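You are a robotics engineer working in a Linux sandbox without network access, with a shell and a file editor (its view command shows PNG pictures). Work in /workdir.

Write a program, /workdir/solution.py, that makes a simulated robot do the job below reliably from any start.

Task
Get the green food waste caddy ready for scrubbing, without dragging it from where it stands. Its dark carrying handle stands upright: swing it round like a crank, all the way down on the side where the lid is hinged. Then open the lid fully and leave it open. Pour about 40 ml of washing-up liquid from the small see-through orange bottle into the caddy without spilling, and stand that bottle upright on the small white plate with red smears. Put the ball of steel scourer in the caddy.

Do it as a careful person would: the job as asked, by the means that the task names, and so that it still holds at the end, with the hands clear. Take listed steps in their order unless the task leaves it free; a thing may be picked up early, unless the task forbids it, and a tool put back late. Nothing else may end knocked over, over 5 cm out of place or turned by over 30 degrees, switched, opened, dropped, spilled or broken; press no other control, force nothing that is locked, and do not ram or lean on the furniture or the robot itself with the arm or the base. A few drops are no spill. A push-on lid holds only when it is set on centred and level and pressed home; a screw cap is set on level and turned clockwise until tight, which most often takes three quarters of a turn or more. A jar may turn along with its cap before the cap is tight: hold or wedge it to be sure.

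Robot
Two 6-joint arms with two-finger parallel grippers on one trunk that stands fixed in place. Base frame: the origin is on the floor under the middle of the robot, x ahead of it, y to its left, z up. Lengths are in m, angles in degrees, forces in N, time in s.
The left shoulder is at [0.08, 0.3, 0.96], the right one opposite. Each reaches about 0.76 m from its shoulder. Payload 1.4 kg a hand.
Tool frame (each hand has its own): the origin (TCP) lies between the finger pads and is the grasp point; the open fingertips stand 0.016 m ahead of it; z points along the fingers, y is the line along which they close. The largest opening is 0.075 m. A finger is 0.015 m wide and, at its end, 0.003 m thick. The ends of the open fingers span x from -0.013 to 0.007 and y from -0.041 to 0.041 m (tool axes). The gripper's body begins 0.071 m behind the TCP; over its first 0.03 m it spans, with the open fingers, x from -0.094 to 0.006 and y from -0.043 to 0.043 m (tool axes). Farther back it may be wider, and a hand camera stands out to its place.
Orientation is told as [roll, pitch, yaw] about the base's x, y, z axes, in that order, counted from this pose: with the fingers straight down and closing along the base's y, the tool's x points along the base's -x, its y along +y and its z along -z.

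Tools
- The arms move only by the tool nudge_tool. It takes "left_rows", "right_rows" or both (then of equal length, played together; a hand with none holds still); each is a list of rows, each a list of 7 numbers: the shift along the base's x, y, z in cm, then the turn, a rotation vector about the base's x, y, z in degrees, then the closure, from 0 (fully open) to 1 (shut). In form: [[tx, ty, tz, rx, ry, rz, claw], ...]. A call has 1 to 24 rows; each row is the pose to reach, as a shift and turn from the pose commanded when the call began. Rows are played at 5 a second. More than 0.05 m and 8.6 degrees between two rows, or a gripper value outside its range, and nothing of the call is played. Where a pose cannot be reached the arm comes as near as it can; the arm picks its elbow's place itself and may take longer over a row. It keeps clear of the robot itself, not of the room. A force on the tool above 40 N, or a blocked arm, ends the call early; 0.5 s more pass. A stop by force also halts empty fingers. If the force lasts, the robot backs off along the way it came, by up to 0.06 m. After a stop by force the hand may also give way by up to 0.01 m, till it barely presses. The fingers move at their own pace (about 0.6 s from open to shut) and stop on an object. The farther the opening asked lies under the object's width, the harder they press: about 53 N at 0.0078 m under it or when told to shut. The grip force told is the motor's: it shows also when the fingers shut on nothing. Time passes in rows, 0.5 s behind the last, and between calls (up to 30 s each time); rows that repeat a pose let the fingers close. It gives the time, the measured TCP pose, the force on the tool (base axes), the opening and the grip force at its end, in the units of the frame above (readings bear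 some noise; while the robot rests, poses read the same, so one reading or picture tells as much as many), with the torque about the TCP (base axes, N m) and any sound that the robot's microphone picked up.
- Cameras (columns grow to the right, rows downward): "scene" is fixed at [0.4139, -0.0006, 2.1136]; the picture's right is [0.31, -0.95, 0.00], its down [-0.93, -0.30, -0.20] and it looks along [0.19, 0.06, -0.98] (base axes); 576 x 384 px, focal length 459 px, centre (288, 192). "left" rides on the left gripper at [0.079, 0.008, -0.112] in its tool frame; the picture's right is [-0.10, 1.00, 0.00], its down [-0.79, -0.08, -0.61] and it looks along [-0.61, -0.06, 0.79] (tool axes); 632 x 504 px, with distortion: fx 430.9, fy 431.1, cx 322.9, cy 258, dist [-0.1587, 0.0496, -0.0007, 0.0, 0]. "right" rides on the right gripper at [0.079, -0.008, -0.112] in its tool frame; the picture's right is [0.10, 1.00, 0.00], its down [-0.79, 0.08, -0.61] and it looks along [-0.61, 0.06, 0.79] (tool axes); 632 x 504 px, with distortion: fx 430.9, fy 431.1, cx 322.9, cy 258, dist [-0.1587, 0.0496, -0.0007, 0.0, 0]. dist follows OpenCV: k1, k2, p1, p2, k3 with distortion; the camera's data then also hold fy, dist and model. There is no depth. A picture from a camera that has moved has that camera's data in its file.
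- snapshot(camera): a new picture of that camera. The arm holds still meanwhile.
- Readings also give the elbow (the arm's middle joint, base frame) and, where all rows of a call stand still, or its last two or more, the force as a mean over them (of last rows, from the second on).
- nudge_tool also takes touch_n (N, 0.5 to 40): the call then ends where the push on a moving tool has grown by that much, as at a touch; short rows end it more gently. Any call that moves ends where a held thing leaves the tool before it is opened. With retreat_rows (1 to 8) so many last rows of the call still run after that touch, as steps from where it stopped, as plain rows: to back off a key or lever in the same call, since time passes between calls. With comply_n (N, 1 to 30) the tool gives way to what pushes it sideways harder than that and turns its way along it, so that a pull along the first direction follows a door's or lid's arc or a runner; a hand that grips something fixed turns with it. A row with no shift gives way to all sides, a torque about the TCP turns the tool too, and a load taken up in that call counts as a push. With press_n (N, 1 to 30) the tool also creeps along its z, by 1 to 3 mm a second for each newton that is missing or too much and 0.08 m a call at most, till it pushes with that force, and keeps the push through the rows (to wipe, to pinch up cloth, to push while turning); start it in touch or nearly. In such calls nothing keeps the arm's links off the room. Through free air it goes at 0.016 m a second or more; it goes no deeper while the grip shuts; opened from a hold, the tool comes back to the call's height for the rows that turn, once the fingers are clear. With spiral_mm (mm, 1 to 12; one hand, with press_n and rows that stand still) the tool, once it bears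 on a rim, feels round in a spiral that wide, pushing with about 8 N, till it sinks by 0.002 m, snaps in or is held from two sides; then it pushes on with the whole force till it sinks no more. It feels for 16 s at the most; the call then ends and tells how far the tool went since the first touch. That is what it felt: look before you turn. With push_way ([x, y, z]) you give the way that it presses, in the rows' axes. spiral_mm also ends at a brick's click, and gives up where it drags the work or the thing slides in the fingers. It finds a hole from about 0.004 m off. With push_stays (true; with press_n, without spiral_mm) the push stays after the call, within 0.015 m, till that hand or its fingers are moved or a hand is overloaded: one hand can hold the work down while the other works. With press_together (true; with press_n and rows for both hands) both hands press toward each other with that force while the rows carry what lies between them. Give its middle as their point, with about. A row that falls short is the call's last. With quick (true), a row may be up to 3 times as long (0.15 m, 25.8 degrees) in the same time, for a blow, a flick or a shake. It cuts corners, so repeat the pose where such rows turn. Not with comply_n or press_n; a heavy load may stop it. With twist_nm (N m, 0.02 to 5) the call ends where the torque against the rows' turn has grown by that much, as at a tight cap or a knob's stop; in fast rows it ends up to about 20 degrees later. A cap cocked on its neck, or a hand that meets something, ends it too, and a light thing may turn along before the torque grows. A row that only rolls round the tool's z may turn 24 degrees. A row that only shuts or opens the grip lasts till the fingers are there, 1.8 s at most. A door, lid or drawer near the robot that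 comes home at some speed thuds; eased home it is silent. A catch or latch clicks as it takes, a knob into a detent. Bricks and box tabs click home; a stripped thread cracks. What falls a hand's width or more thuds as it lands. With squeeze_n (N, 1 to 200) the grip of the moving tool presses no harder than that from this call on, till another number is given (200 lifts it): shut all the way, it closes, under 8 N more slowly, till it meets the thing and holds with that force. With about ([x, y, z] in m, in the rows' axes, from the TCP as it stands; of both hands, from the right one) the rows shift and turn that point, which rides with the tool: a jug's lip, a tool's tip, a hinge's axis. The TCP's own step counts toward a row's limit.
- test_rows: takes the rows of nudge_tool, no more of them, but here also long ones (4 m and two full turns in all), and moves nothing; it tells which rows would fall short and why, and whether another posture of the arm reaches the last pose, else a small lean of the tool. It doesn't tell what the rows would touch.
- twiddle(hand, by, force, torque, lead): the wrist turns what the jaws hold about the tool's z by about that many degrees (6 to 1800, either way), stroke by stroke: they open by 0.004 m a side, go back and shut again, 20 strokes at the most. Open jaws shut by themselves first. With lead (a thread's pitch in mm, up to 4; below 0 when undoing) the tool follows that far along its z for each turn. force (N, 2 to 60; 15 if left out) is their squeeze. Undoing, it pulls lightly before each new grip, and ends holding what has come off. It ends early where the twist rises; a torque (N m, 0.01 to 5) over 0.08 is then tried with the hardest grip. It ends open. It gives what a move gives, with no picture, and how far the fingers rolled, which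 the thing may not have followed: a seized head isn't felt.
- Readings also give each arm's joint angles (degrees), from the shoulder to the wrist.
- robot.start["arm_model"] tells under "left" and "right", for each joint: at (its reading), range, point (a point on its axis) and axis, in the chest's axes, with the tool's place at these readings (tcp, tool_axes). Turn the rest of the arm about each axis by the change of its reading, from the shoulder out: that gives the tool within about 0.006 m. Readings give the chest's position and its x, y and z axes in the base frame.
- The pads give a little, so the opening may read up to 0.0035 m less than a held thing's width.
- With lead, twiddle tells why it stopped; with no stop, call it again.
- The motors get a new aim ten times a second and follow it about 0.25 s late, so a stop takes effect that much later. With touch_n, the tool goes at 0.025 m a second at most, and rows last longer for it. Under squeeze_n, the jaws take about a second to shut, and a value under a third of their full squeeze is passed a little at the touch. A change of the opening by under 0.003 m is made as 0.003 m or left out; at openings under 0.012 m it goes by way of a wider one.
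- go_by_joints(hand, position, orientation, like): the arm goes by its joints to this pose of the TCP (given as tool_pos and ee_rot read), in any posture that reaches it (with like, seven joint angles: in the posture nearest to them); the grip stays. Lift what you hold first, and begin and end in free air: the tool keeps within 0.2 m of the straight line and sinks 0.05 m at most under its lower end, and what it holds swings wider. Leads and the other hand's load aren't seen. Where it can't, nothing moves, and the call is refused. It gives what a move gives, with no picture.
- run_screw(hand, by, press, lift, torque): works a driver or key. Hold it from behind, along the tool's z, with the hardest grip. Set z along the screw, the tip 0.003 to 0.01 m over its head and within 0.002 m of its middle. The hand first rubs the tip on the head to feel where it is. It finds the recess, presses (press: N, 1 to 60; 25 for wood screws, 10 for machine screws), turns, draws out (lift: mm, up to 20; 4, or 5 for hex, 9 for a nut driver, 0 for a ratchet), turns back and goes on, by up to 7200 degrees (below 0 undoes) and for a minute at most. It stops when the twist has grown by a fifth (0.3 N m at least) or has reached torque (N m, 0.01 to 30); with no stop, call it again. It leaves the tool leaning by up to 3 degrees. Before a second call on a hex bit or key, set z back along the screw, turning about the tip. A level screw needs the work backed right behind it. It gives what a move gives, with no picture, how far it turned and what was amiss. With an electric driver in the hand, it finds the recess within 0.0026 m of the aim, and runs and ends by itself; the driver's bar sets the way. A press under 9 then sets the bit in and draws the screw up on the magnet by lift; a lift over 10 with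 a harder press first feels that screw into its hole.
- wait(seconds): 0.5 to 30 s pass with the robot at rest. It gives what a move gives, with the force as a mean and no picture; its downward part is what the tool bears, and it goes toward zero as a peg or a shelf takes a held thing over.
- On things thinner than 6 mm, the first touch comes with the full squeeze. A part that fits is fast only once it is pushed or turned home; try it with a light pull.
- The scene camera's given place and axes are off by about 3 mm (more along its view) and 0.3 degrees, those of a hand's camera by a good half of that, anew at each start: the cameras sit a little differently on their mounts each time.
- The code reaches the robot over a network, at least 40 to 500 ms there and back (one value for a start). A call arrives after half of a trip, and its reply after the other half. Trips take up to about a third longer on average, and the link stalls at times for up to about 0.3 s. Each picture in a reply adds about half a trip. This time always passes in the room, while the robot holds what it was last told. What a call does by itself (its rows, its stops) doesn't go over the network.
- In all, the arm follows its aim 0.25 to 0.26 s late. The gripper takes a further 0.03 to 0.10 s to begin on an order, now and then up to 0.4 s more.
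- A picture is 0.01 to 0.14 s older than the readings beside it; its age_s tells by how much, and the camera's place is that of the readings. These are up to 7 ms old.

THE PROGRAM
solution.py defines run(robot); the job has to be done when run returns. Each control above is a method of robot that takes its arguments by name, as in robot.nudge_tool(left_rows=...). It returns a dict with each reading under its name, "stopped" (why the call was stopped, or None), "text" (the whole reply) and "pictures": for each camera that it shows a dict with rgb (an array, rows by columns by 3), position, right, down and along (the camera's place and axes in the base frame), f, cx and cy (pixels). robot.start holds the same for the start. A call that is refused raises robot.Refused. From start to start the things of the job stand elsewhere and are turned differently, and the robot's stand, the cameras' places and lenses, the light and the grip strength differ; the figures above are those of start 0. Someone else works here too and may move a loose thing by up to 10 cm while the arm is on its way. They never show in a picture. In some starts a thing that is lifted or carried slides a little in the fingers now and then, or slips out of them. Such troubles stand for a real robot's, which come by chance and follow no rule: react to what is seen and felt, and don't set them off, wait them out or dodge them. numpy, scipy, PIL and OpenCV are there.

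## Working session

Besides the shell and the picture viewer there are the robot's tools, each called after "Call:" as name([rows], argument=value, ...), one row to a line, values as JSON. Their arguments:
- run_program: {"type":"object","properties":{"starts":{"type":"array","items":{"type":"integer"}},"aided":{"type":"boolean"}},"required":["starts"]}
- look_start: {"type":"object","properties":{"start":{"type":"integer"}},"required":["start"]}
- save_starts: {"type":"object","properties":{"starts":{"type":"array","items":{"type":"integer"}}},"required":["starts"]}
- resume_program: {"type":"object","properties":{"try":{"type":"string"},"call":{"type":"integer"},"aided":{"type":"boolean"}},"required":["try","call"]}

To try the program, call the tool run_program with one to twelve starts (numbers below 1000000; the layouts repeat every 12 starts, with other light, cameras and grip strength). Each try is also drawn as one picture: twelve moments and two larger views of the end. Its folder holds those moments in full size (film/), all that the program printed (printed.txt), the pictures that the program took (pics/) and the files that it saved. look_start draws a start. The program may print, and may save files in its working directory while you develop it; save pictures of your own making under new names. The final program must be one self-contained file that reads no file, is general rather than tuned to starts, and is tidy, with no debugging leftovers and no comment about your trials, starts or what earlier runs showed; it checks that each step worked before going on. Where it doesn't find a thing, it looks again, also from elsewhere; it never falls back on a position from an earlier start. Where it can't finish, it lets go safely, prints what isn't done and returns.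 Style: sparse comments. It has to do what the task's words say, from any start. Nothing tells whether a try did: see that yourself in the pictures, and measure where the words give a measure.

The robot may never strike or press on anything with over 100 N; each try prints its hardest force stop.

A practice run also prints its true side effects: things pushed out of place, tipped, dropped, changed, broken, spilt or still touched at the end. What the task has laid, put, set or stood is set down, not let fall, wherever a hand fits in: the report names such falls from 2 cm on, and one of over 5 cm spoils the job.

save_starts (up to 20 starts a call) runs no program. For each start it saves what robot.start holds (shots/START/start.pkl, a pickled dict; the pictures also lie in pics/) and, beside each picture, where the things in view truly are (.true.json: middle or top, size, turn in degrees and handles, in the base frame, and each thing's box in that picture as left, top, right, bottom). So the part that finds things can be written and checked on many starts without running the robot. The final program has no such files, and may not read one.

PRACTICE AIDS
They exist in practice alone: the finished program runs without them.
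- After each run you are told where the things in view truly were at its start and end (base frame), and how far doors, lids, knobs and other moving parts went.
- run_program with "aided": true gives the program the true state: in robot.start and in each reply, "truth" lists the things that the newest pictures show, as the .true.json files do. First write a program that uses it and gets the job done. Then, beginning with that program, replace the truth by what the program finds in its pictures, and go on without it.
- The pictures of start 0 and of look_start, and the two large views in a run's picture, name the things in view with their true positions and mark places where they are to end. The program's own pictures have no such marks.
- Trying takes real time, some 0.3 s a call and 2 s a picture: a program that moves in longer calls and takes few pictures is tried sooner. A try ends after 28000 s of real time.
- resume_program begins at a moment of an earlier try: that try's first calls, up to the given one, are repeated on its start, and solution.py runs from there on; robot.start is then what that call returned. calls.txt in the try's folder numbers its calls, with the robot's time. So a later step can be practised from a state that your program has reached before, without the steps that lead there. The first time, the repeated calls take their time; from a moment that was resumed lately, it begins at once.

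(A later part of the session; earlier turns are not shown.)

```bash
cd /workdir; cat src/g_job.py; cat t7.py; cat t.py
```

```text
# ---------------------------------------------------------------- the job

DOSE, DOSE_SHORT = 40.0, 2.5
DWELL = 4.0
PINCH = 4.5


class Job(Watcher):
    def __init__(self, robot):
        super().__init__(robot)
        self.poured, self.tipped, self.late = 0.0, None, 1.0
        self.bottle_stands, self.scourer_in = False, False

    def swing_handle(self):
        world = self.world
        for end in (0,) if world.handle < -40 else (90, 55):
            plan = cheapest(fork_plan(world, hand, end) for hand in SIDE)
            if plan.lack < 1:
                break
        hand, poses = plan.hand, usable(plan, "swing the handle").poses()
        self.grip(hand, FORK)
        self.approach(hand, poses[0])
        self.goto(hand, poses[1], within=0.002)
        self.sight_caddy(hand, needed=hand not in self.sighted)
        self.goto(hand, poses[2], within=0.002)
        for k in (4, 6):
            self.move({hand: poses[k - 1:k + 1]}, step=0.012, turn=5)
            world.handle = plan.turns[k] + (10 if plan.turns[k] > 45 else -10)
            self.sight_caddy(hand, handle=10)
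            self.settle({hand: poses[k]}, within=0.003, tries=1)
        self.slack[hand][2] = max(self.slack[hand][2], 0)
        self.move({hand: poses[7:9]}, step=0.012, turn=5)
        world.handle = HANDLE_DOWN if end else 0.0
        self.move({hand: poses[9:]}, step=0.015)

    def hook_lid(self, plan):
        world, hand, poses = self.world, plan.hand, plan.poses()
        self.grip(hand, OPEN)
        self.approach(hand, poses[0])
        for pose in (poses[1], (0.35 * poses[1][0] + 0.65 * poses[2][0], poses[2][1]), poses[2]):
            self.goto(hand, pose, step=0.008, point=plan.tip)
            self.sight_caddy(hand, needed=True)
        self.goto(hand, poses[2], point=plan.tip)
        for first, last in ((3, 3), (4, 5), (6, 7), (8, 9), (10, 11), (12, 13)):
            self.move({hand: poses[first:last + 1]}, step=0.008, turn=4)
            self.settle({hand: poses[last]}, point=plan.tip, within=0.002 if last < 4 else 0.004, tries=2)
            if last < 13:
                self.check_lid(hand, plan.lid[last])
        world.lid = LID_OPEN
        self.move({hand: poses[14:]}, step=0.015)

    def pinch_lid(self, plans):
        world = self.world

        def go(k, away=0.0, **options):
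            goals = {plan.hand: (plan.p[k] - away * plan.inward, plan.R[k]) for plan in plans}
            self.move({hand: [pose] for hand, pose in goals.items()}, step=0.008, turn=5)
            self.settle(goals, PINCH_TIP, **options)
            self.watch(plans, k)

        for plan in plans:
            self.grip(plan.hand, 0)
            self.approach(plan.hand, plan.poses()[0])
        for k, away in ((1, 0), (2, 0.004)):
            go(k, away, within=0.0015)
            for hand in SIDE:
                self.sight_caddy(hand, needed=True)
        go(2, 0.001, within=0.0015)
        try:
            self.push = {plan.hand: PINCH * plan.inward for plan in plans}
            for k in range(2, 9):
                go(k, within=0.003, tries=1)
                if k in (4, 6):
                    self.check_lid(plans[k == 4].hand, plans[0].lid[k])
            world.lid = LID_OPEN
        finally:
            self.push, self.slack = ({hand: np.zeros(n) for hand in SIDE} for n in (3, 6))
            poses = {hand: self.pose(hand) for hand in SIDE}
            self.follow({plan.hand: [(poses[plan.hand][0] - away * plan.inward, poses[plan.hand][1]) for away in (0, 0.035)] for plan in plans}, step=0.008)
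            self.watch(plans, 9)

    def push_lid(self, plan):
        hand, poses = plan.hand, plan.poses()
        self.grip(hand, 0)
        self.approach(hand, poses[0], lid=3)
        self.goto(hand, poses[1], within=0.003)
        self.move({hand: poses[2:5]}, step=0.006, turn=4)
        self.world.lid = LID_OPEN
        self.move({hand: poses[5:]}, step=0.015)

    def open_lid(self):
        world = self.world
        if world.lid > 45:
            return self.push_lid(usable(cheapest(push_plan(world, hand) for hand in SIDE), "push the lid"))
        hook = cheapest(hook_plan(world, hand) for hand in SIDE)
        if hook.lack > 0.65:
            pinch = pinch_plans(world)
            if max(plan.lack for plan in pinch) < hook.lack:
                return self.pinch_lid([usable(plan, "lift the lid") for plan in pinch])
        self.hook_lid(usable(hook, "lift the lid"))

    def take_bottle(self, plan):
        world, hand, poses = self.world, plan.hand, usable(plan, "take the bottle").poses()
        self.grip(hand, OPEN)
        if plan.hold.by_neck:
            self.travel(hand, view_plan(world, hand, world.things["bottle"] + 0.06 * UP, 0.2).poses()[0])
            self.sight_bottle(hand)
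        self.travel(hand, poses[0])
        for pose in poses[1:4]:
            self.sight_bottle(hand, needed=not plan.hold.by_neck)
            self.goto(hand, pose, step=0.01)
        self.grip(hand, 0, 35)
        if abs(self.gap(hand) - (0.022 if plan.hold.by_neck else 0.066)) > 0.008:
            self.grip(hand, OPEN)
            raise Failed("the fingers missed the bottle")
        self.holds[hand], self.bottle_stands = plan.hold, False
        self.taken_from = world.things.pop("bottle")
        self.goto(hand, poses[4], step=0.008, within=0.004, tries=1)

    def stand_bottle(self, hand, at):
        """Sets the bottle down on the counter at a spot, or on the plate if none is given."""
        world, on_plate = self.world, at is None
        for _ in range(3):
            at = world.things["plate"] + PLATE_WELL if on_plate else at
            plan = usable(stand_plan(world, hand, self.holds[hand], at), "stand the bottle")
            self.travel(hand, plan.poses()[0])
            self.glance()
            if not on_plate or np.linalg.norm(world.things["plate"] + PLATE_WELL - at) < 0.012:
                break
        if not self.holds[hand].by_neck:
            self.wait(1)
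            self.gauge(hand)
        p, R = self.holds[hand].tool(at, spin(plan.x[0] * UP))
        self.goto(hand, (p + 0.035 * UP, R), step=0.01, within=0.003, tries=2)
        self.goto(hand, (p + 0.012 * UP, R), step=0.01, within=0.002)
        for depth in (0.012, 0.018, 0.024, 0.03):
            before = self.pose(hand)[0][2]
            touched = not self.follow({hand: [(p - depth * UP, R)]}, step=0.003, touch_n=5)
            height = self.pose(hand)[0][2]
            if touched and height < p[2] + 0.005 or height > before - 0.001:
                break
        self.grip(hand, OPEN)
        del self.holds[hand]
        world.things["bottle"] = at
        off = self.pose(hand)[0] - plan.p[1]
        self.move({hand: [(q + off, S) for q, S in plan.poses()[2:]]}, step=0.01)
        self.bottle_stands = bool(self.sight_bottle(hand, needed=False))

    def fetch(self, use):
        """Gives a hand that holds the bottle and is fit for a use; where it must first be set down for one, does that instead."""
        world = self.world
        if not self.holds:
            at = self.locate("bottle")
            grips = {hand: grip_plan(world, hand) for hand in SIDE}
            del world.things["bottle"]
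            uses = {hand: use(hand, grips[hand].hold if grips[hand].lack < 1 else USUAL_HOLD) for hand in SIDE}
            world.things["bottle"] = at
            plan = min(grips.values(), key=lambda grip: grip.cost + min(uses[grip.hand].cost, 2) + 9 * (grip.lack > 1))
            self.take_bottle(plan if plan.lack < 1 else cheapest([plan] + [grip_plan(world, hand, True) for hand in SIDE]))
        (hand, hold), = self.holds.items()
        if use(hand, hold).lack < 1:
            return hand
        users = [user for user in SIDE if use(user, USUAL_HOLD).lack < 1]
        self.stand_bottle(hand, free_spot(world, hand, hold, users, self.taken_from))

    def tilt(self, hand, lean=np.eye(3)):
        return angle(lean @ self.pose(hand)[1] @ self.holds[hand].axes[:, 2], UP)

    def tally(self, hand, lean=None):
        """Reads the level, and books what has run out since the bottle was last tipped.

        That tells how freely it runs, unless the bottle has slid meanwhile: then the level is no surer than the reckoning.
        """
        self.wait(2)
        ml, lean = self.gauge(hand, lean)
        if self.tipped:
            (before, lip, course), self.tipped = self.tipped, None
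            offsets = np.arange(-2.5, 8, 0.1)
            print("round: model %.1f got %.1f ml %.1f brim %.1f late %.1f slid %.1f" % (outflow(before, course), before - ml, before, brim_tilt(before), self.late, 1e3 * np.linalg.norm(self.holds[hand].lip - lip)))
            if np.linalg.norm(self.holds[hand].lip - lip) > 0.0015:
                self.poured += (before - ml + outflow(before, course)) / 2
            else:
                flows = outflow(before, [(tilt + offsets, seconds) for tilt, seconds in course]) + 0.01 * offsets
                self.late += np.interp(before - ml, flows, offsets) * (0.6 if self.poured > 3 else 0.9)
                self.poured += before - ml
        return ml, lean

    def tip(self, hand, tilted, lean, ml, want):
        """Creeps up to the tilt at which a portion runs out and stays till it should have."""
        tilts = np.arange(50, 100, 0.1)
        peak = np.interp(want, outflow(ml, [(tilts, DWELL)]), tilts) - self.late
        asked, course = peak - 7 + self.tilt(hand) - self.tilt(hand, lean), []
        rising = zip(tilted(*np.linspace(self.tilt(hand), asked, 5)[1:]), (0.004, 0.008, 0.01, 0.01))
        self.move({hand: [(p + lift * UP, R) for (p, R), lift in rising]}, turn=3)
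        self.slack[hand][:3] += np.clip(tilted(asked)[0][0] + 0.01 * UP - self.pose(hand)[0], [-0.01, -0.01, 0], 0.02)
        self.tipped = ml, self.holds[hand].lip, course
        for _ in range(14):
            asked += np.clip(0.8 * (peak - self.tilt(hand, lean)), 0, 3)
            began = self.now["time_s"]
            self.move({hand: tilted(asked)}, turn=4)
            course.append((self.tilt(hand, lean) + self.late, self.now["time_s"] - began))
            if outflow(ml, course + [(course[-1][0], 1.2 * course[-1][1])]) > want:
                break
        self.probe(hand, lean, course)
        course.append((course[-1][0], 0.7 * course[-1][1]))

    def pour(self):
        """Pours in portions, and reads the level after each."""
        world = self.world
        hand = self.fetch(lambda hand, hold: pour_plan(world, hand, hold, 52, 84))
        if not hand:
            return
        ml, _ = self.tally(hand)
        first, last, hold = brim_tilt(ml) - 25, brim_tilt(ml + self.poured - DOSE) + 3, self.holds[hand]
        plan = usable(pour_plan(world, hand, hold, first, last), "pour")

        def tilted(*tilts):
            p, R = pour_poses(world, self.holds[hand], plan.x[None], np.minimum(tilts, last + 9), last)
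            return list(zip(p[0], R[0]))

        self.travel(hand, tilted(first)[0])
        self.settle({hand: tilted(first)[0]}, within=0.006, tries=1)
        self.sight_caddy(hand)
        lean = None
        for _ in range(7):
            self.goto(hand, tilted(first)[0], within=0.004, tries=2)
            self.check_caddy()
            ml, lean = self.tally(hand, lean)
            self.probe(hand, lean, "tilted")
            due, slid = DOSE - self.poured, np.linalg.norm(self.holds[hand].lip - hold.lip)
            if due < DOSE_SHORT or slid > max(0.003, 0.017 * (1.1 - plan.lack)):
                return
            try:
                self.tip(hand, tilted, lean, ml, min(due, max(due * (0.75 if self.poured > 3 else 0.4), 12)))
            finally:
                self.follow({hand: tilted(*np.linspace(max(self.tilt(hand) - 6, first), first, 5))}, turn=4)

    def shelve(self):
        world = self.world
        at = self.locate("plate") + PLATE_WELL
        hand = self.fetch(lambda hand, hold: stand_plan(world, hand, hold, at))
        if hand:
            self.stand_bottle(hand, None)

    def pick_scourer(self):
        world, planned = self.world, self.locate("scourer")
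        plan = usable(cheapest(pick_plan(world, hand, planned + 0.012 * UP) for hand in SIDE), "take the scourer")
        hand, poses = plan.hand, plan.poses()
        self.grip(hand, OPEN)
        self.travel(hand, poses[0])
        for p, R in poses[1:3]:
            if not self.spy("scourer", self.picture(hand), world.things["scourer"], 0.04):
                raise Failed("the scourer is not where it was")
            shift = world.things["scourer"] - planned
            self.goto(hand, (p + shift, R), within=0.002, tries=2)
        self.grip(hand, 0, 15)
        if not self.grasps(hand):
            self.grip(hand, OPEN)
            raise Failed("the fingers missed the scourer")
        self.taken_from, self.scourer_in = world.things.pop("scourer"), False
        self.windows.clear()
        self.move({hand: [(poses[3][0] + shift, R)]})
        return hand

    def put_scourer(self):
        hand = next(filter(self.grasps, SIDE), None) or self.pick_scourer()
        poses = usable(drop_plan(self.world, hand), "reach into the caddy").poses()
        self.travel(hand, poses[0])
        self.check_caddy()
        self.sight_caddy(hand)
        self.move({hand: poses[1:2]}, step=0.01)
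        self.goto(hand, poses[2], step=0.01, within=0.003)
        if not self.grasps(hand):
            raise Failed("the scourer slipped")
        self.grip(hand, OPEN)
        self.scourer_in, self.windows["scourer"] = True, (self.world.origin, 0.22)
        self.move({hand: poses[1::-1]}, step=0.012)

    def undone(self):
        """The steps that the last survey shows to be left, in their order."""
        world, things = self.world, self.world.things
        shelved = self.bottle_stands and np.linalg.norm(things.get("bottle", 9) - things.get("plate", 0)) < 0.04
        steps = [(world.handle > 85, "the handle is not down", self.swing_handle),
                 (world.lid > 100, "the lid is not open", self.open_lid),
                 (self.poured > DOSE - 2 * DOSE_SHORT, "the washing-up liquid is not poured", self.pour),
                 (shelved, "the bottle is not on the plate", self.shelve),
                 (self.scourer_in and "scourer" in self.unseen, "the scourer is not in the caddy", self.put_scourer)]
        return [step[1:] for step in steps if not step[0]]

    def back_off(self):
        self.wait(0.5)
        self.holds = {hand: hold if self.gap(hand) > 0.045 else Hold(-0.13 * hold.axes[:, 2], hold.axes)
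                      for hand, hold in self.holds.items() if self.grasps(hand)}
        self.glance()
        for hand in set(SIDE) - self.parked:
            self.mind_arms()
            p, R = self.pose(hand)
            liked = 0.03 * UP if self.grasps(hand) else -0.06 * R[:, 2]
            self.follow({hand: escape_plan(self.world, hand, p, R, self.balls(hand), liked).poses()}, step=0.01)

    def let_go(self):
        """Sets down what is still held, and clears the hands."""
        for hand in filter(self.grasps, SIDE):
            if hand in self.holds:
                self.stand_bottle(hand, free_spot(self.world, hand, self.holds[hand], SIDE, self.taken_from))
            else:
                poses = pick_plan(self.world, hand, self.taken_from + 0.014 * UP).poses()
                self.travel(hand, poses[3])
                self.goto(hand, poses[2], within=0.003)
                self.grip(hand, OPEN)
                self.move({hand: poses[1::-1]})
        self.park(*SIDE)

    def attempt(self, action):
        try:
            action()
            return True
        except (Failed, self.robot.Refused) as trouble:
            print("Trouble:", trouble)
            try:
                self.back_off()
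            except (Failed, self.robot.Refused):
                pass
            return False

    def work(self):
        """Surveys the things and takes the first step that is left, till none is or one keeps failing."""
        tries, pouring = [], False
        while True:
            seen = pouring or self.attempt(self.survey)
            if seen and not self.undone():
                return
            step = self.undone()[0][1] if seen else self.survey
            tries.append((step, self.poured // 4))
            if tries.count(tries[-1]) > 6:
                return
            pouring = seen and self.attempt(step) and step == self.pour and bool(self.holds)


def run(robot):
    job = Job(robot)
    job.attempt(job.rise)
    job.work()
    if job.undone():
        any(job.attempt(job.let_go) for _ in range(2))
        job.attempt(job.survey)
    for what, _ in job.undone():
        print("Not done:", what)
    print("About %.0f ml poured." % job.poured)
__name__ = 'x'
exec(open('/workdir/dev/sv.py').read())
np.set_printoptions(precision=3)
st = pickle.load(open('runs/038_start78/states.pkl', 'rb'))
d, w, h = pickle.loads(st[235]); W = World(); W.__dict__.update(w); hold = Hold(*h['right'])
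for users in (SIDE, ['right']):
  for hd in (hold, USUAL_HOLD):
    try: print(free_spot(W, 'right', hd, users, d['taken_from']))
    except Failed as e: print(e)
print(W.arms)
print({k: v.round(3) for k, v in W.distances(d['taken_from'] + np.outer([0.01, 0.06, 0.11, 0.16], UP)).items()})
import sys
src=open('/workdir/dev/feas.py').read(); exec(src[:src.index("if __name__")])
for i in eval(sys.argv[1]):
    w,b,pl,s=mk(L[i]); w.handle,w.lid=94.,108.; t=time.time()
    grips={h:grip_plan(w,h) for h in SIDE}; neck=grip_plan(w,'right',True); del w.things['bottle']
    uses={h:pour_plan(w,h,grips[h].hold if grips[h].lack<1 else USUAL_HOLD,52,84) for h in SIDE}
    plan=min(grips.values(), key=lambda g: g.cost+uses[g.hand].cost+9*(g.lack>1))
    if plan.lack>1: plan=neck
    h=plan.hand; line='%d grip %s %.2f h %.0f dip %.0f | uses %s'%(i,h[0],plan.lack,plan.hold.height*1e3,plan.x[1],{k[0]:round(v.lack,2) for k,v in uses.items()})
    if plan.hold.by_neck or uses[h].lack>1:
        users=[u for u in SIDE if pour_plan(w,u,USUAL_HOLD,52,84).lack<1]
        try:
            sp=free_spot(w,h,plan.hold,users,b); line+=' relay %s users %s stand %.2f'%(sp,users,stand_plan(w,h,plan.hold,sp).lack)
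            w.things['bottle']=sp; grips={h:grip_plan(w,h) for h in SIDE}; del w.things['bottle']
            uses={h:pour_plan(w,h,grips[h].hold if grips[h].lack<1 else USUAL_HOLD,52,84) for h in SIDE}
            plan=min(grips.values(), key=lambda g: g.cost+uses[g.hand].cost+9*(g.lack>1)); h=plan.hand
            line+=' regrip %s %.2f h %.0f use %.2f'%(h[0],plan.lack,plan.hold.height*1e3,uses[h].lack)
        except Failed as e: print(line,e); continue
    pp=uses[h]; p,R=pour_poses(w,plan.hold,pp.x[None],np.array([52.]),84); tp=(p[0,0],R[0,0])
    line+=' x %s'%pp.x
    try: r=route(w,h,plan.poses()[4],tp,plan.hold.balls(h),plan.hold); line+=' route ok'
    except Failed as e: line+=' ROUTE FAIL'
    sp=stand_plan(w,h,plan.hold,pl+[0,0,.007]); line+=' stand %.2f'%sp.lack
    if sp.lack<1:
      try: r=route(w,h,tp,sp.poses()[0],plan.hold.balls(h),plan.hold); line+=' route ok'
      except Failed as e: line+=' ROUTE FAIL'
    print(line,'%.0fs'%(time.time()-t),flush=True)
```

```bash
cd /workdir; cat src/e_rig.py src/f_eye.py
```

```text
# ---------------------------------------------------------------- motion

ARM_DOUBT = np.diag(np.square([0.5, 0.6, 0.8, 2.6, 1.5, 2.3, 0.005, 0.005, 0.002]))
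POSE_DOUBT = np.diag(np.square([0.004, 0.004, 0.004, 0.9, 0.9, 0.9]))
GIVE = np.array([26, 26, 26, 215, 215, 1300])
BOTTLE_WEIGHT = 3.4


class Rig:
    """Moves the hands to true poses.

    A hand lies off its reading by the `bias` of its joints, learnt from pictures, and by a `local` rest that holds for
    the place where it is; `slack` is how it trails its command.
    """

    def __init__(self, robot):
        self.robot, self.now = robot, robot.start
        self.world = World()
        self.cmd = {hand: self.read(hand) for hand in SIDE}
        self.claw = {hand: 0.0 for hand in SIDE}
        self.bias = {hand: np.zeros(9) for hand in SIDE}
        self.doubt = {hand: ARM_DOUBT for hand in SIDE}
        self.local = {hand: np.zeros(6) for hand in SIDE}
        self.slack = {hand: np.zeros(6) for hand in SIDE}
        self.push = {hand: np.zeros(3) for hand in SIDE}
        self.mount, self.holds = {}, {}
        self.parked, self.sighted = set(), set()

    def read(self, hand):
        R = Rot.from_euler("xyz", self.now[hand + "_ee_rot"], degrees=True).as_matrix() @ np.diag([-1.0, 1, -1])
        return np.array(self.now[hand + "_tool_pos"], float), R

    def error(self, hand, p, R):
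        return levers(hand, p, R) @ self.bias[hand] + self.local[hand]

    def true_pose(self, hand, p, R):
        error = self.error(hand, p, R)
        return p + error[:3], spin(error[3:]) @ R

    def pose(self, hand):
        return self.true_pose(hand, *self.read(hand))

    def gap(self, hand):
        return float(self.now[hand + "_finger_gap"])

    def grasps(self, hand):
        return self.claw[hand] == 1 and self.gap(hand) > 0.012

    def balls(self, hand):
        if hand in self.holds:
            return self.holds[hand].balls(hand)
        return (scourer_balls if self.grasps(hand) else hand_balls)(hand, self.gap(hand))

    def wait(self, seconds):
        self.now = self.robot.wait(seconds=float(np.clip(seconds, 0.5, 30)))

    def picture(self, camera):
        pic = self.robot.snapshot(camera=camera)["pictures"][camera]
        if camera == "scene":
            return View(pic)
        if camera not in self.mount:
            self.mount[camera] = mount_of(hand_view(pic, camera, self.gap(camera), 0, lambda *pose: pose), self.gap(camera))
        return hand_view(pic, camera, self.gap(camera), self.mount[camera], lambda *pose: self.true_pose(camera, *pose))

    def pose_doubt(self, hand):
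        L = levers(hand, *self.read(hand))
        return L @ self.doubt[hand] @ L.T + POSE_DOUBT

    def correct(self, hand, view, fit):
        """Takes a fit of something whose place is known as a measure of where the hand truly is."""
        (p, R), (p0, R0) = view.tool, view.read
        turn = spin(-fit.x[3:6])
        error = np.r_[p - turn @ fit.x[:3] - p0, rotvec(turn @ R @ R0.T)]
        L = levers(hand, p0, R0)
        if hand not in self.sighted:
            gain = self.doubt[hand] @ L.T @ np.linalg.inv(L @ self.doubt[hand] @ L.T + POSE_DOUBT + fit.doubt[:6, :6])
            self.bias[hand] = self.bias[hand] + gain @ (error - L @ self.bias[hand])
            self.doubt[hand] = 0.95 * (self.doubt[hand] - gain @ L @ self.doubt[hand]) + 0.05 * ARM_DOUBT
            self.sighted.add(hand)
        self.local[hand] = error - L @ self.bias[hand]

    def sag(self, hand, p, R):
        """How the joints give under the bottle's weight, or the push that the hand is to exert."""
        L = levers(hand, p, R)[:, :6]
        return -L @ (GIVE * ((self.push[hand] + BOTTLE_WEIGHT * UP * (hand in self.holds)) @ L[:3]))

    def command_for(self, hand, p, R):
        """The command for a true pose; if that is out of reach, the hand leans about its fingertips."""
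        error = self.error(hand, p, R)
        off = self.slack[hand] - self.sag(hand, p, R) - self.error(hand, p - error[:3], spin(-error[3:]) @ R)
        p, R = p + off[:3], spin(off[3:]) @ R
        if reach(hand, p, R)[0] > 0.7:
            return p, R
        tries = np.random.default_rng(0).normal(size=(3000, 6)) * np.linspace(0.1, 6, 3000)[:, None]
        Rs = spin(tries[:, 3:]) @ R
        ps = p + 0.016 * (R[:, 2] - Rs[..., 2]) + tries[:, :3] * 0.0006
        size = np.linalg.norm(tries * [2, 2, 2, 1, 1, 1], axis=1)
        k = np.argmin(size + 30 * np.maximum(0.7 - reach(hand, ps, Rs)[0], 0))
        return ps[k], Rs[k]

    def play(self, rows, **options):
        """Plays commanded poses; False if the robot stopped early."""
        for first in range(0, len(next(iter(rows.values()))), 24):
            args = {}
            for hand, poses in rows.items():
                p0, R0 = self.cmd[hand]
                part = poses[first:first + 24]
                args[hand + "_rows"] = [[*map(float, 100 * (p - p0)), *map(float, rotvec(R @ R0.T)), self.claw[hand]] for p, R in part]
                self.cmd[hand] = part[-1]
            self.now = self.robot.nudge_tool(**args, **options)
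            if self.now["stopped"] or "out of reach" in self.now["text"]:
                for hand in rows:
                    self.cmd[hand], self.slack[hand] = self.read(hand), np.zeros(6)
                return False
        return True

    def follow(self, paths, step=0.02, turn=6.0, **options):
        """Takes the hands through true poses, in rows of at most `step` m and `turn` degrees."""
        goals = {hand: [self.cmd[hand]] + [self.command_for(hand, p, R) for p, R in poses] for hand, poses in paths.items()}
        legs = {hand: np.array([np.r_[b[0] - a[0], rotvec(b[1] @ a[1].T)] for a, b in zip(g, g[1:])]) for hand, g in goals.items()}
        effort = np.max([np.maximum(np.linalg.norm(d[:, :3], axis=1) / step, np.linalg.norm(d[:, 3:], axis=1) / turn) for d in legs.values()], 0)
        done = np.r_[0, np.cumsum(effort + 1e-6)]
        at = np.interp(np.linspace(0, done[-1], int(done[-1]) + 2)[1:], done, np.arange(len(done)))
        leg = np.minimum(at.astype(int), len(effort) - 1)
        self.parked -= set(paths)
        return self.play({hand: [(goals[hand][k][0] + f * legs[hand][k, :3], spin(f * legs[hand][k, 3:]) @ goals[hand][k][1])
                                 for k, f in zip(leg, at - leg)] for hand in paths}, **options)

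    def move(self, paths, **options):
        if not self.follow(paths, **options):
            raise Failed("a move was stopped: %s" % (self.now["stopped"] or "out of reach"))

    def settle(self, goals, point=(0, 0, 0.016), within=0.001, tries=3):
        """Takes up the slack till a point of each hand is where it should be; hands that press together share their miss along the push."""
        for _ in range(tries):
            poses, late = {hand: self.pose(hand) for hand in goals}, {}
            misses = {hand: p - poses[hand][0] + (R - poses[hand][1]) @ point for hand, (p, R) in goals.items()}
            for hand, (p, R) in goals.items():
                way, turn = unit(self.push[hand]), rotvec(R @ poses[hand][1].T)
                miss = misses[hand] + (np.mean(list(misses.values()), 0) - misses[hand]) @ way * way
                turn = turn * 0.7 * (np.linalg.norm(turn) > 2 and not way.any())
                if np.linalg.norm(miss) > within or turn.any():
                    self.slack[hand] += np.r_[np.clip(miss, -0.012, 0.012), np.clip(turn, -3, 3)]
                    self.slack[hand] = np.clip(self.slack[hand], -np.repeat([0.03, 6], 3), np.repeat([0.03, 6], 3))
                    late[hand] = [(p, R)]
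            if not late:
                return
            self.move(late, step=0.01)

    def goto(self, hand, pose, step=0.015, **options):
        self.move({hand: [pose]}, step=step)
        self.settle({hand: pose}, **options)

    def grip(self, hand, gap, force=None):
        self.claw[hand] = float(1 - gap / OPEN)
        self.play({hand: [self.cmd[hand]] * 3}, **({"squeeze_n": force} if force else {}))

    def mind_arms(self):
        for hand in SIDE:
            p, R = self.pose(hand)
            _, elbow, wrist, joint, _ = reach(hand, p, R)
            self.world.arms[hand] = np.array([[*(p - 0.015 * R[:, 2]), 0.045], [*(p + R @ [-0.044, 0, -0.08]), 0.085], [*(p + R @ LENS), 0.025],
                                              [*joint, 0.08], [*wrist, 0.06], [*(wrist + elbow) / 2, 0.07]])

    def travel(self, hand, goal):
        self.mind_arms()
        balls, hold = self.balls(hand), self.holds.get(hand)
        p, R = self.pose(hand)
        if self.world.lack(hand, p[None, None], R[None, None], balls, want=0.02)[0, 0] > 1:
            self.move({hand: escape_plan(self.world, hand, p, R, balls).poses()}, step=0.012)
        start = self.pose(hand)
        path = route(self.world, hand, start, goal, balls, hold)
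        carried = self.slack[hand] - self.local[hand]
        self.local[hand], self.slack[hand] = np.zeros(6), np.zeros(6)
        self.sighted.discard(hand)
        fade = np.linspace(1, 0, len(path))[:, None] ** 2 * carried
        self.move({hand: [(p + off[:3], spin(off[3:]) @ R) for (p, R), off in zip(path, fade)]}, step=0.022 if hold else 0.035, turn=5.0 if hold else 7.0)

    def rest_pose(self, hand):
        if hand in self.holds:
            return self.holds[hand].tool(np.array([0.38, 0.42 * SIDE[hand], 1.05]), spin(15 * SIDE[hand] * UP))
        return np.array([0.24, 0.3 * SIDE[hand], 1.13]), aim([-25 * SIDE[hand], 47, 0])

    def park(self, *hands):
        for hand in hands:
            if hand not in self.parked:
                self.travel(hand, self.rest_pose(hand))
                self.parked.add(hand)
        self.mind_arms()

    def rise(self):
        """Up from beside the counter's edge to the rest poses."""
        paths = {}
        for hand in SIDE:
            x, y, z = self.read(hand)[0]
            paths[hand] = [(np.array([min(x, 0.29), y, max(z, 1.0)]), aim([0, 85, 0])), self.rest_pose(hand)]
        self.move(paths, step=0.03, turn=7.0)
        self.parked = set(SIDE)
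        self.mind_arms()


# ---------------------------------------------------------------- keeping track of things

FINDERS = {"plate": find_plate, "bottle": find_bottle, "scourer": find_scourer, "canister": find_canister}
STATES = [(0, 0), (22, 0), (-22, 0), (-HANDLE_DOWN, 0), (HANDLE_DOWN, 0), (HANDLE_DOWN, 72), (HANDLE_DOWN, 90), (HANDLE_DOWN, LID_OPEN)]
PLATE_WELL = 0.007 * UP


class Watcher(Rig):
    def __init__(self, robot):
        super().__init__(robot)
        self.unseen, self.windows, self.was_green = set(FINDERS), {}, None

    def sight(self, hand, view, shape, pose, owns, spread, firm=True):
        """Lays a shape onto a picture of the hand's camera, None if it isn't there; a thing that stands firm corrects the hand's pose."""
        if hand in self.holds:
            hold, (p, R) = self.holds[hand], view.tool
            view.covers.append(p + (hold.foot + np.vstack([ROUND * 0.036, ROUND * 0.036 + 0.12 * UP]) @ hold.axes.T) @ R.T)
        fresh = hand not in self.sighted
        doubt = block_diag(self.pose_doubt(hand) if fresh else POSE_DOUBT, np.diag(np.square(spread) + 1e-14))
        shifts = [doubt[:, :3] @ way / np.sqrt(way @ doubt[:3, :3] @ way) for way in view.R.T[:2]]
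        trials = [(COARSE, 0.0), ((48, 36) + COARSE, 0.0), (FINE, 0.0)] + [(COARSE, k * shift) for k in (1.3, -1.3) for shift in shifts]
        fit = None
        for sigmas, guess in trials if fresh else [(FINE, 0.0), (COARSE, 0.0)]:
            fit = best(filter(None, [fit] + [Fit(view, shape, pose, doubt, sigmas, own, view.tool[0], guess=guess) for own in owns]))
            if fit.support > 0.62:
                break
        if fit.support > (0.42 if fresh else 0.34) and fit.hits.sum() > 20 and fit.surprise < 7:
            if firm:
                self.correct(hand, view, fit)
            return fit

    def sight_caddy(self, hand, handle=1.0, lid=0.0, needed=False):
        """`handle` and `lid` are how far each may be off its supposed angle."""
        world = self.world
        fit = self.sight(hand, self.picture(hand), caddy_shape, (world.origin, world.axes), [(world.handle, world.lid)], (handle, lid))
        if needed and not fit:
            raise Failed("the caddy is not where it was")
        return fit

    def check_lid(self, hand, lid):
        """The lid must have come along with the hand to that angle, and the caddy must not."""
        world = self.world
        owns = [(world.handle, guess) for guess in (lid, 0, LID_OPEN)]
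        fit = self.sight(hand, self.picture(hand), caddy_shape, (world.origin, world.axes), owns, (1, 6), firm=False)
        world.lid = fit.own[1] if fit else lid
        if (world.lid < 2 or np.linalg.norm(fit.x[:2]) > 0.012) if fit else lid < 60:
            raise Failed("the lid did not come along")

    def sight_bottle(self, hand, needed=True):
        view, at = self.picture(hand), self.world.things["bottle"]
        fit = self.sight(hand, view, bottle_seen(view, at), (at, np.eye(3)), [[0.075]], [0.02])
        if needed and not fit:
            raise Failed("the bottle is not where it was")
        return fit

    def check_caddy(self):
        """An arm only hides green: if there is any where the last survey saw none, the caddy has moved."""
        scene = self.picture("scene")
        fresh = np.argwhere(green_mask(scene, 0.16) > self.was_green)[:, ::-1]
        far = 0.24 * scene.f / np.linalg.norm(self.world.origin - scene.at)
        if (np.linalg.norm(fresh - scene.pixels(self.world.origin + 0.15 * UP), axis=1) < far).sum() > 40:
            raise Failed("the caddy is not where it was")

    def approach(self, hand, pose, lid=0.0):
        """Brings a hand before the caddy and makes sure that it still stands there."""
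        self.travel(hand, pose)
        if not self.sight_caddy(hand, lid=lid):
            self.check_caddy()

    def lookouts(self, target):
        """Pictures of a place from the free hands, first from where they rest, then from nearer."""
        hands = [hand for hand in SIDE if not self.grasps(hand)]
        for hand in hands:
            self.park(hand)
            yield self.picture(hand)
        for hand in hands:
            plan = view_plan(self.world, hand, target, 0.3)
            if plan.lack < 1:
                self.travel(hand, plan.poses()[0])
                view = self.picture(hand)
                self.park(hand)
                yield view

    def locate_caddy(self, scene):
        world = self.world

        def state(p, R):
            return best(Fit(scene, caddy_shape, (p, R), [0.005, 0.005, 0, 0, 0, 2, 6, 6], DISTANT, own, p) for own in STATES)

        fit = None if world.origin is None else state(world.origin, world.axes)
        if not fit or fit.support < 0.6:
            states = [(world.handle, world.lid)] + ([(HANDLE_DOWN, 0), (HANDLE_DOWN, LID_OPEN)] if fit else [])
            ways = find_caddy(scene, states)
            for view in () if ways else self.lookouts(np.array([0.58, 0.03, TOP + 0.1])):
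                ways = find_caddy(view, states)
                if ways:
                    break
            if not ways:
                raise Failed("the caddy is not to be seen")
            margin = ways[0].evidence - ways[1].evidence
            if world.origin is None:
                world.origin, world.axes = ways[0].p, ways[0].R
            for view in self.lookouts(ways[0].p + 0.15 * UP) if margin < 7 else ():
                a, b = (Fit(view, way.shape, (way.p, way.R), [0.012] * 3 + [3] * 3, (36,) + COARSE, pivot=view.tool[0]) for way in ways)
                margin += (a.evidence - b.evidence) / 2 * (max(a.support, b.support) > 0.5)
                if abs(margin) > 7:
                    break
            way = ways[int(margin < 0)]
            fit = best(filter(None, [fit, state(way.p, way.R)]))
        if fit.support < 0.52:
            raise Failed("the caddy is not to be seen standing")
        if np.linalg.norm(fit.p - world.origin) > 0.002 or np.linalg.norm(rotvec(fit.R @ world.axes.T)) > 1:
            world.origin, world.axes = fit.p, fit.R
        world.handle, world.lid = np.clip(fit.own, [-HANDLE_DOWN, 0], [HANDLE_DOWN, LID_OPEN]) * (np.abs(fit.own) > 12)

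    def spy(self, name, view, *where):
        """Looks for a loose thing outside the caddy and notes its place."""
        world = self.world
        view.solids = [] if world.origin is None else [world.place(np.vstack(BODY))]
        at = FINDERS[name](view, *where)
        view.solids = []
        if at is not None:
            on_plate = name == "bottle" and np.linalg.norm(at - world.things.get("plate", 0)) < 0.08
            world.things[name] = at + on_plate * PLATE_WELL
        return at is not None

    def glance(self):
        """Notes where the scene camera shows the loose things, and which it doesn't show."""
        scene = self.picture("scene")
        self.unseen = {name for name in FINDERS if name == "bottle" and self.holds or not self.spy(name, scene, *self.windows.get(name, ()))}
        return scene

    def survey(self):
        self.park(*SIDE)
        world, scene = self.world, self.glance()
        self.was_green = cv2.dilate(green_mask(scene, 0.07), np.ones((5, 5), np.uint8))
        if world.clutter is None:
            world.clutter = world.things.get("bottle")
        self.locate_caddy(scene)
        world.back = max(world.origin[0] + 0.15, -1 if world.clutter is None else world.clutter[0] + 0.1)
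        for hand in SIDE:
            if not self.bias[hand].any():
                self.sight_caddy(hand)

    def seek(self, name):
        """Whether a thing is to be seen: if the last survey missed it, the hands look for it."""
        world = self.world
        if name not in self.unseen:
            return True
        target = world.things.get(name, world.origin + [0, 0.22 if name == "scourer" else -0.25, 0])
        return any(self.spy(name, view) for view in self.lookouts(target))

    def locate(self, name):
        if not self.seek(name):
            raise Failed("the %s is not to be seen" % name)
        return self.world.things[name]

    def gauge(self, hand, lean=None):
        """Notes how the bottle sits in the hand; gives how much is in it, and the turn that makes its seeming axes the true ones."""
        for least in (0.45, 0.45, 0.35):
            view = self.picture(hand)
            fit, (p, R) = held_bottle(view, self.holds[hand], lean), view.tool
            if fit.support > least:
                self.holds[hand], up = Hold((fit.p - p) @ R, R.T @ fit.R, fit.own[0]), upward(*fit.own[1:])
                return volume(fit.own[0], up), spin(np.degrees(np.cross(fit.R @ up, UP)))
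            self.wait(3)
        raise Failed("the level in the bottle is not to be seen")
```

```bash
cd /workdir; cat dev/feas.py | head -40; cat runs/038_start78/printed.txt; grep -n "" runs/038_start83/log.txt | tail -60 | cut -c1-220
```

```text
import sys,time
exec(''.join(open(f'/workdir/src/{f}.py').read() for f in ('a_kin','b_vis','c_world','d_ways')))
np.set_printoptions(precision=3,suppress=True,linewidth=200)
L=[(.691,.137,-39,.638,-.152,.454,-.181,.516,.335),(.527,.021,163,.65,-.192,.467,-.234,.511,.192),(.678,.025,119,.657,-.205,.459,-.243,.524,.172),(.544,.055,105,.659,-.207,.456,-.239,.569,.271),(.597,0,-118,.643,-.289,.448,-.252,.501,.257),(.516,.024,177,.588,-.332,.43,-.3,.395,.235),(.634,-.008,-54,.814,-.249,.597,-.284,.584,.192),(.629,.09,72,.603,-.241,.418,-.187,.544,.264),(.56,.049,29,.737,-.237,.539,-.237,.486,.272),(.507,-.014,155,.661,-.263,.489,-.278,.539,.193),(.505,.094,163,.599,-.195,.43,-.2,.48,.323),(.512,.016,-6,.587,-.231,.419,-.277,.492,.201)]
def mk(l):
    w=World(); w.origin=np.array([l[0],l[1],TOP]); w.axes=spin([0,0,l[2]])
    b,pl,s=(np.array([l[i],l[i+1],TOP]) for i in (3,5,7))
    w.things={'bottle':b,'plate':pl,'scourer':s,'canister':b+[.12,.06,0]}
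    w.back=max(l[0]+.15,l[3]+.1)
    for h in SIDE: w.arms[h]=np.array([[.19,.3*SIDE[h],1.17,.09],[.16,.3*SIDE[h],1.28,.09]])
    return w,b,pl,s
if __name__=='__main__':
  what=sys.argv[1]
  for i,l in enumerate(L):
    w,b,pl,s=mk(l); t=time.time(); print('--',i,l[:3])
    def show(n,p): print('  ',n,p.hand,'lack %.2f cost %.2f'%(p.lack,p.cost),p.x,'%.1fs'%(time.time()-t))
    if 'f' in what:
        for h in SIDE: show('fork',fork_plan(w,h,96))
        show('fork55',cheapest(fork_plan(w,h,55) for h in SIDE))
    w.handle=94.
    if 'h' in what:
        show('hook',cheapest(hook_plan(w,h) for h in SIDE))
        for h in SIDE: show('pinch',pinch_plan(w,h,SIDE[h]*np.sign(w.axes[1,0])))
    w.lid=108.
    if 'b' in what:
        for h in SIDE: show('grip',grip_plan(w,h))
        show('neck',grip_plan(w,'right',True)); del w.things['bottle']
        R=aim([0,20,0]); hold=Hold(np.array([0,0,-.066])@R,R.T)
        for h in SIDE: show('pour',pour_plan(w,h,hold,55,85)); show('stand',stand_plan(w,h,hold,pl+[0,0,.008]))
    if 's' in what:
        show('pick',pick_plan(w,'left',s+[0,0,.012])); del w.things['scourer']; show('drop',drop_plan(w,'left'))
Trouble: the level in the bottle is not to be seen
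Trouble: the level in the bottle is not to be seen
Trouble: the level in the bottle is not to be seen
Trouble: there is no free spot for the bottle
Trouble: there is no free spot for the bottle
Trouble: a move was stopped: stopped in row 18 (right hand): the held thing left the tool; the commanded pose is now the measured one
Not done: the bottle is not on the plate
Not done: the scourer is not in the caddy
About 36 ml poured.
4:#3 t2 survey sup 0.79 cad [509.2  13.5] yaw -5.4 own [0.1 0. ]
5:plans: fork l 0.00; fork r 0.00
6:#4 t12 r cad ok sup 0.92 n 197 surp 1.3 x [ 6.   0.3  2.9  0.6  0.5 -0.5] own [0.3 0. ] sd [1.  0.6 0.6]
7:#5 t15 r cad ok sup 0.90 n 230 surp 0.6 x [ 1.6 -0.9  0.1  0.   0.1 -0.3] own [0.3 0. ] sd [0.7 0.4 0.4]
8:#6 t19 r cad ok sup 0.89 n 240 surp 1.0 x [-2.9  0.3  0.7  0.2  0.5 -0.2] own [21.5  0. ] sd [0.6 0.5 0.3]
9:#7 t23 r cad ok sup 0.91 n 177 surp 0.5 x [ 0.   0.7  1.1 -0.  -0.3  0.1] own [72.3  0. ] sd [1.6 1.  0.5]
10:  glance {'pla': [414, -281], 'bot': [583, -233], 'sco': [491, 195], 'can': [715, -198]}
11:#8 t31 survey sup 0.87 cad [509.2  13.5] yaw -5.4 own [94.1 -0.4]
12:plans: hook l 0.90; hook l 0.00; hook r 0.00; hook r 0.00
13:#9 t41 r cad ok sup 0.76 n 108 surp 0.5 x [-0.1  0.4 -0.8 -0.4 -0.6  0.1] own [94.  0.] sd [2.7 1.7 1.7]
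14:#10 t45 r cad ok sup 0.64 n 137 surp 0.3 x [ 0.1  0.5 -0.   0.1 -0.2 -0. ] own [94.  0.] sd [2.2 1.  1.2]
15:#11 t48 r cad ok sup 0.65 n 131 surp 0.2 x [-0.5  0.1  0.5 -0.  -0.1 -0. ] own [94.  0.] sd [2.9 1.1 1.2]
16:#12 t50 r cad ok sup 0.63 n 128 surp 0.1 x [-0.4  0.2 -0.   0.  -0.1  0.1] own [94.  0.] sd [3.  1.  1.1]
17:#13 t55 r cad ok sup 0.61 n 116 surp 1.2 x [ 0.3  0.4  0.7 -0.   0.1  0.1] own [94.   6.9] sd [3.3 1.2 1.4]
18:#14 t59 r cad ok sup 0.60 n 119 surp 0.3 x [ 0.6  0.2  0.8 -0.   0.2 -0. ] own [94.   9.8] sd [2.9 0.8 1.5]
19:#15 t64 r cad ok sup 0.67 n 150 surp 0.7 x [ 2.3 -0.2  0.4 -0.2  0.3 -0.2] own [94.  31.4] sd [1.9 0.9 1.4]
20:#16 t69 r cad ok sup 0.89 n 171 surp 0.6 x [ 0.7 -0.8  2.2  0.1  0.2  0. ] own [94.  42.8] sd [2.1 1.1 1. ]
21:#17 t75 r cad ok sup 0.92 n 226 surp 1.6 x [ 4.7 -4.2  1.2  0.1  0.3 -0. ] own [93.9 70. ] sd [1.3 1.1 0.7]
22:  glance {'pla': [414, -281], 'bot': [583, -233], 'can': [715, -198]}
23:#18 t85 survey sup 0.73 cad [509.2  13.5] yaw -5.4 own [ 93.4 107.4]
24:plans: grip l 1.43; grip r 0.00; pour l 0.00; pour l 0.46; pour r 0.00; pour r 0.00
25:#19 t92 r bot ok sup 0.84 n 264 surp 0.9 x [ 3.5  0.1 -1.  -0.2  0.4  0.4] own [69.7] sd [1.1 1.4 0.7]
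26:#20 t96 r bot ok sup 0.80 n 329 surp 0.7 x [ 0.5 -2.3 -0.  -0.2 -0.1 -0.1] own [69.8] sd [0.6 0.8 0.4]
27:#21 t98 r bot ok sup 0.73 n 393 surp 0.5 x [-0.4  0.9  0.3 -0.3 -0.1  0. ] own [69.8] sd [0.3 0.4 0.1]
28:#22 t112 gauge sup 0.82 tcp [ 1.1  0.1 65.1 20.1] lev 68.8 ml 234.4 tilt 1.4 (thought 1.4) gap 66.2
29:plans: pour r 0.00; pour r 0.03; pour r 0.00; pour r 0.00
30:#23 t120 r cad ok sup 0.66 n 57 surp 0.5 x [ 0.9 -1.8  1.2 -0.1 -0.2 -0.1] own [ 93.4 107.4] sd [2.8 2.  1.3]
31:#24 t125 gauge sup 0.58 tcp [ 1.4 -0.4 64.9 19.7] lev 70.5 ml 236.7 tilt 55.1 (thought 54.3) gap 66.2
32:  probe true [] seeming 54.5 leaned 55.3 tilted
33:  probe true [] seeming 81.4 leaned 82.2 course 79.6/1.0 82.1/1.0 82.1/1.0 82.1/1.0 82.7/1.1
34:#25 t144 gauge sup 0.58 tcp [ 1.6 -0.4 64.8 19.5] lev 68.3 ml 229.9 tilt 54.9 (thought 54.1) gap 66.2
35:round: model 18.3 got 6.9 ml 236.7 brim 78.2 late 0.5 slid 0.2
36:  probe true [] seeming 54.2 leaned 55.0 tilted
37:  probe true [] seeming 85.0 leaned 85.8 course 80.1/1.0 83.0/1.0 84.0/1.0 84.4/1.0 84.4/1.0
38:#26 t162 gauge sup 0.59 tcp [ 1.6 -0.4 64.8 19.4] lev 60.4 ml 204.2 tilt 54.8 (thought 54.0) gap 66.2
39:round: model 25.7 got 25.7 ml 229.9 brim 78.8 late -1.3 slid 0.0
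40:  probe true [] seeming 54.2 leaned 55.0 tilted
41:  probe true [] seeming 85.0 leaned 85.8 course 79.2/1.1 82.1/1.1 84.4/1.1 84.4/1.0
42:#27 t180 gauge sup 0.59 tcp [ 1.6 -0.4 64.8 19.5] lev 58.1 ml 196.6 tilt 54.6 (thought 53.8) gap 66.2
43:round: model 8.0 got 7.6 ml 204.2 brim 81.2 late -1.4 slid 0.1
44:  probe true [] seeming 53.9 leaned 54.7 tilted
45:plans: stand r 0.00; stand r 0.00
46:  glance {'pla': [417, -281], 'can': [715, -198]}
47:#28 t189 gauge sup 0.84 tcp [ 1.6 -0.3 64.9 19.6] lev 57.1 ml 193.5 tilt 0.7 (thought 0.5) gap 66.2
48:STOP t199 stopped in row 9 (right hand): the force on the tool changed by as much as was asked; the  []
49:#29 t204 r bot ok sup 0.83 n 268 surp 2.2 x [ 7.6  1.6  0.9 -0.2  1.1  0.2] own [56.2] sd [0.6 1.6 0.6]
50:  glance {'pla': [414, -281], 'sco': [831, 490], 'can': [715, -198], 'bot': [417, -281]}
51:#30 t206 survey sup 0.73 cad [509.2  13.5] yaw -5.4 own [ 93.2 107.5]
52:Trouble: there is no room to take the scourer
53:  glance {'pla': [414, -281], 'can': [715, -198], 'bot': [417, -281]}
54:  glance {'pla': [414, -281], 'can': [715, -198], 'bot': [417, -281]}
55:#31 t210 survey sup 0.73 cad [509.2  13.5] yaw -5.4 own [ 93.4 107.4]
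56:plans: pick l 11.05; pick r 12.02; pick l 0.00; pick r 1.50
57:plans: drop l 0.00
58:#32 t236 l cad ok sup 0.91 n 205 surp 1.0 x [ 2.7  2.2  5.3 -0.3 -0.1 -0.2] own [ 93.4 107.4] sd [0.7 0.5 0.2]
59:heard t242 thud
60:plans: escape l 0.41
61:  glance {'pla': [414, -281], 'can': [715, -198], 'bot': [417, -281]}
62:#33 t248 survey sup 0.74 cad [509.2  13.5] yaw -5.4 own [ 93.4 107.4]
63:About 40 ml poured.
```

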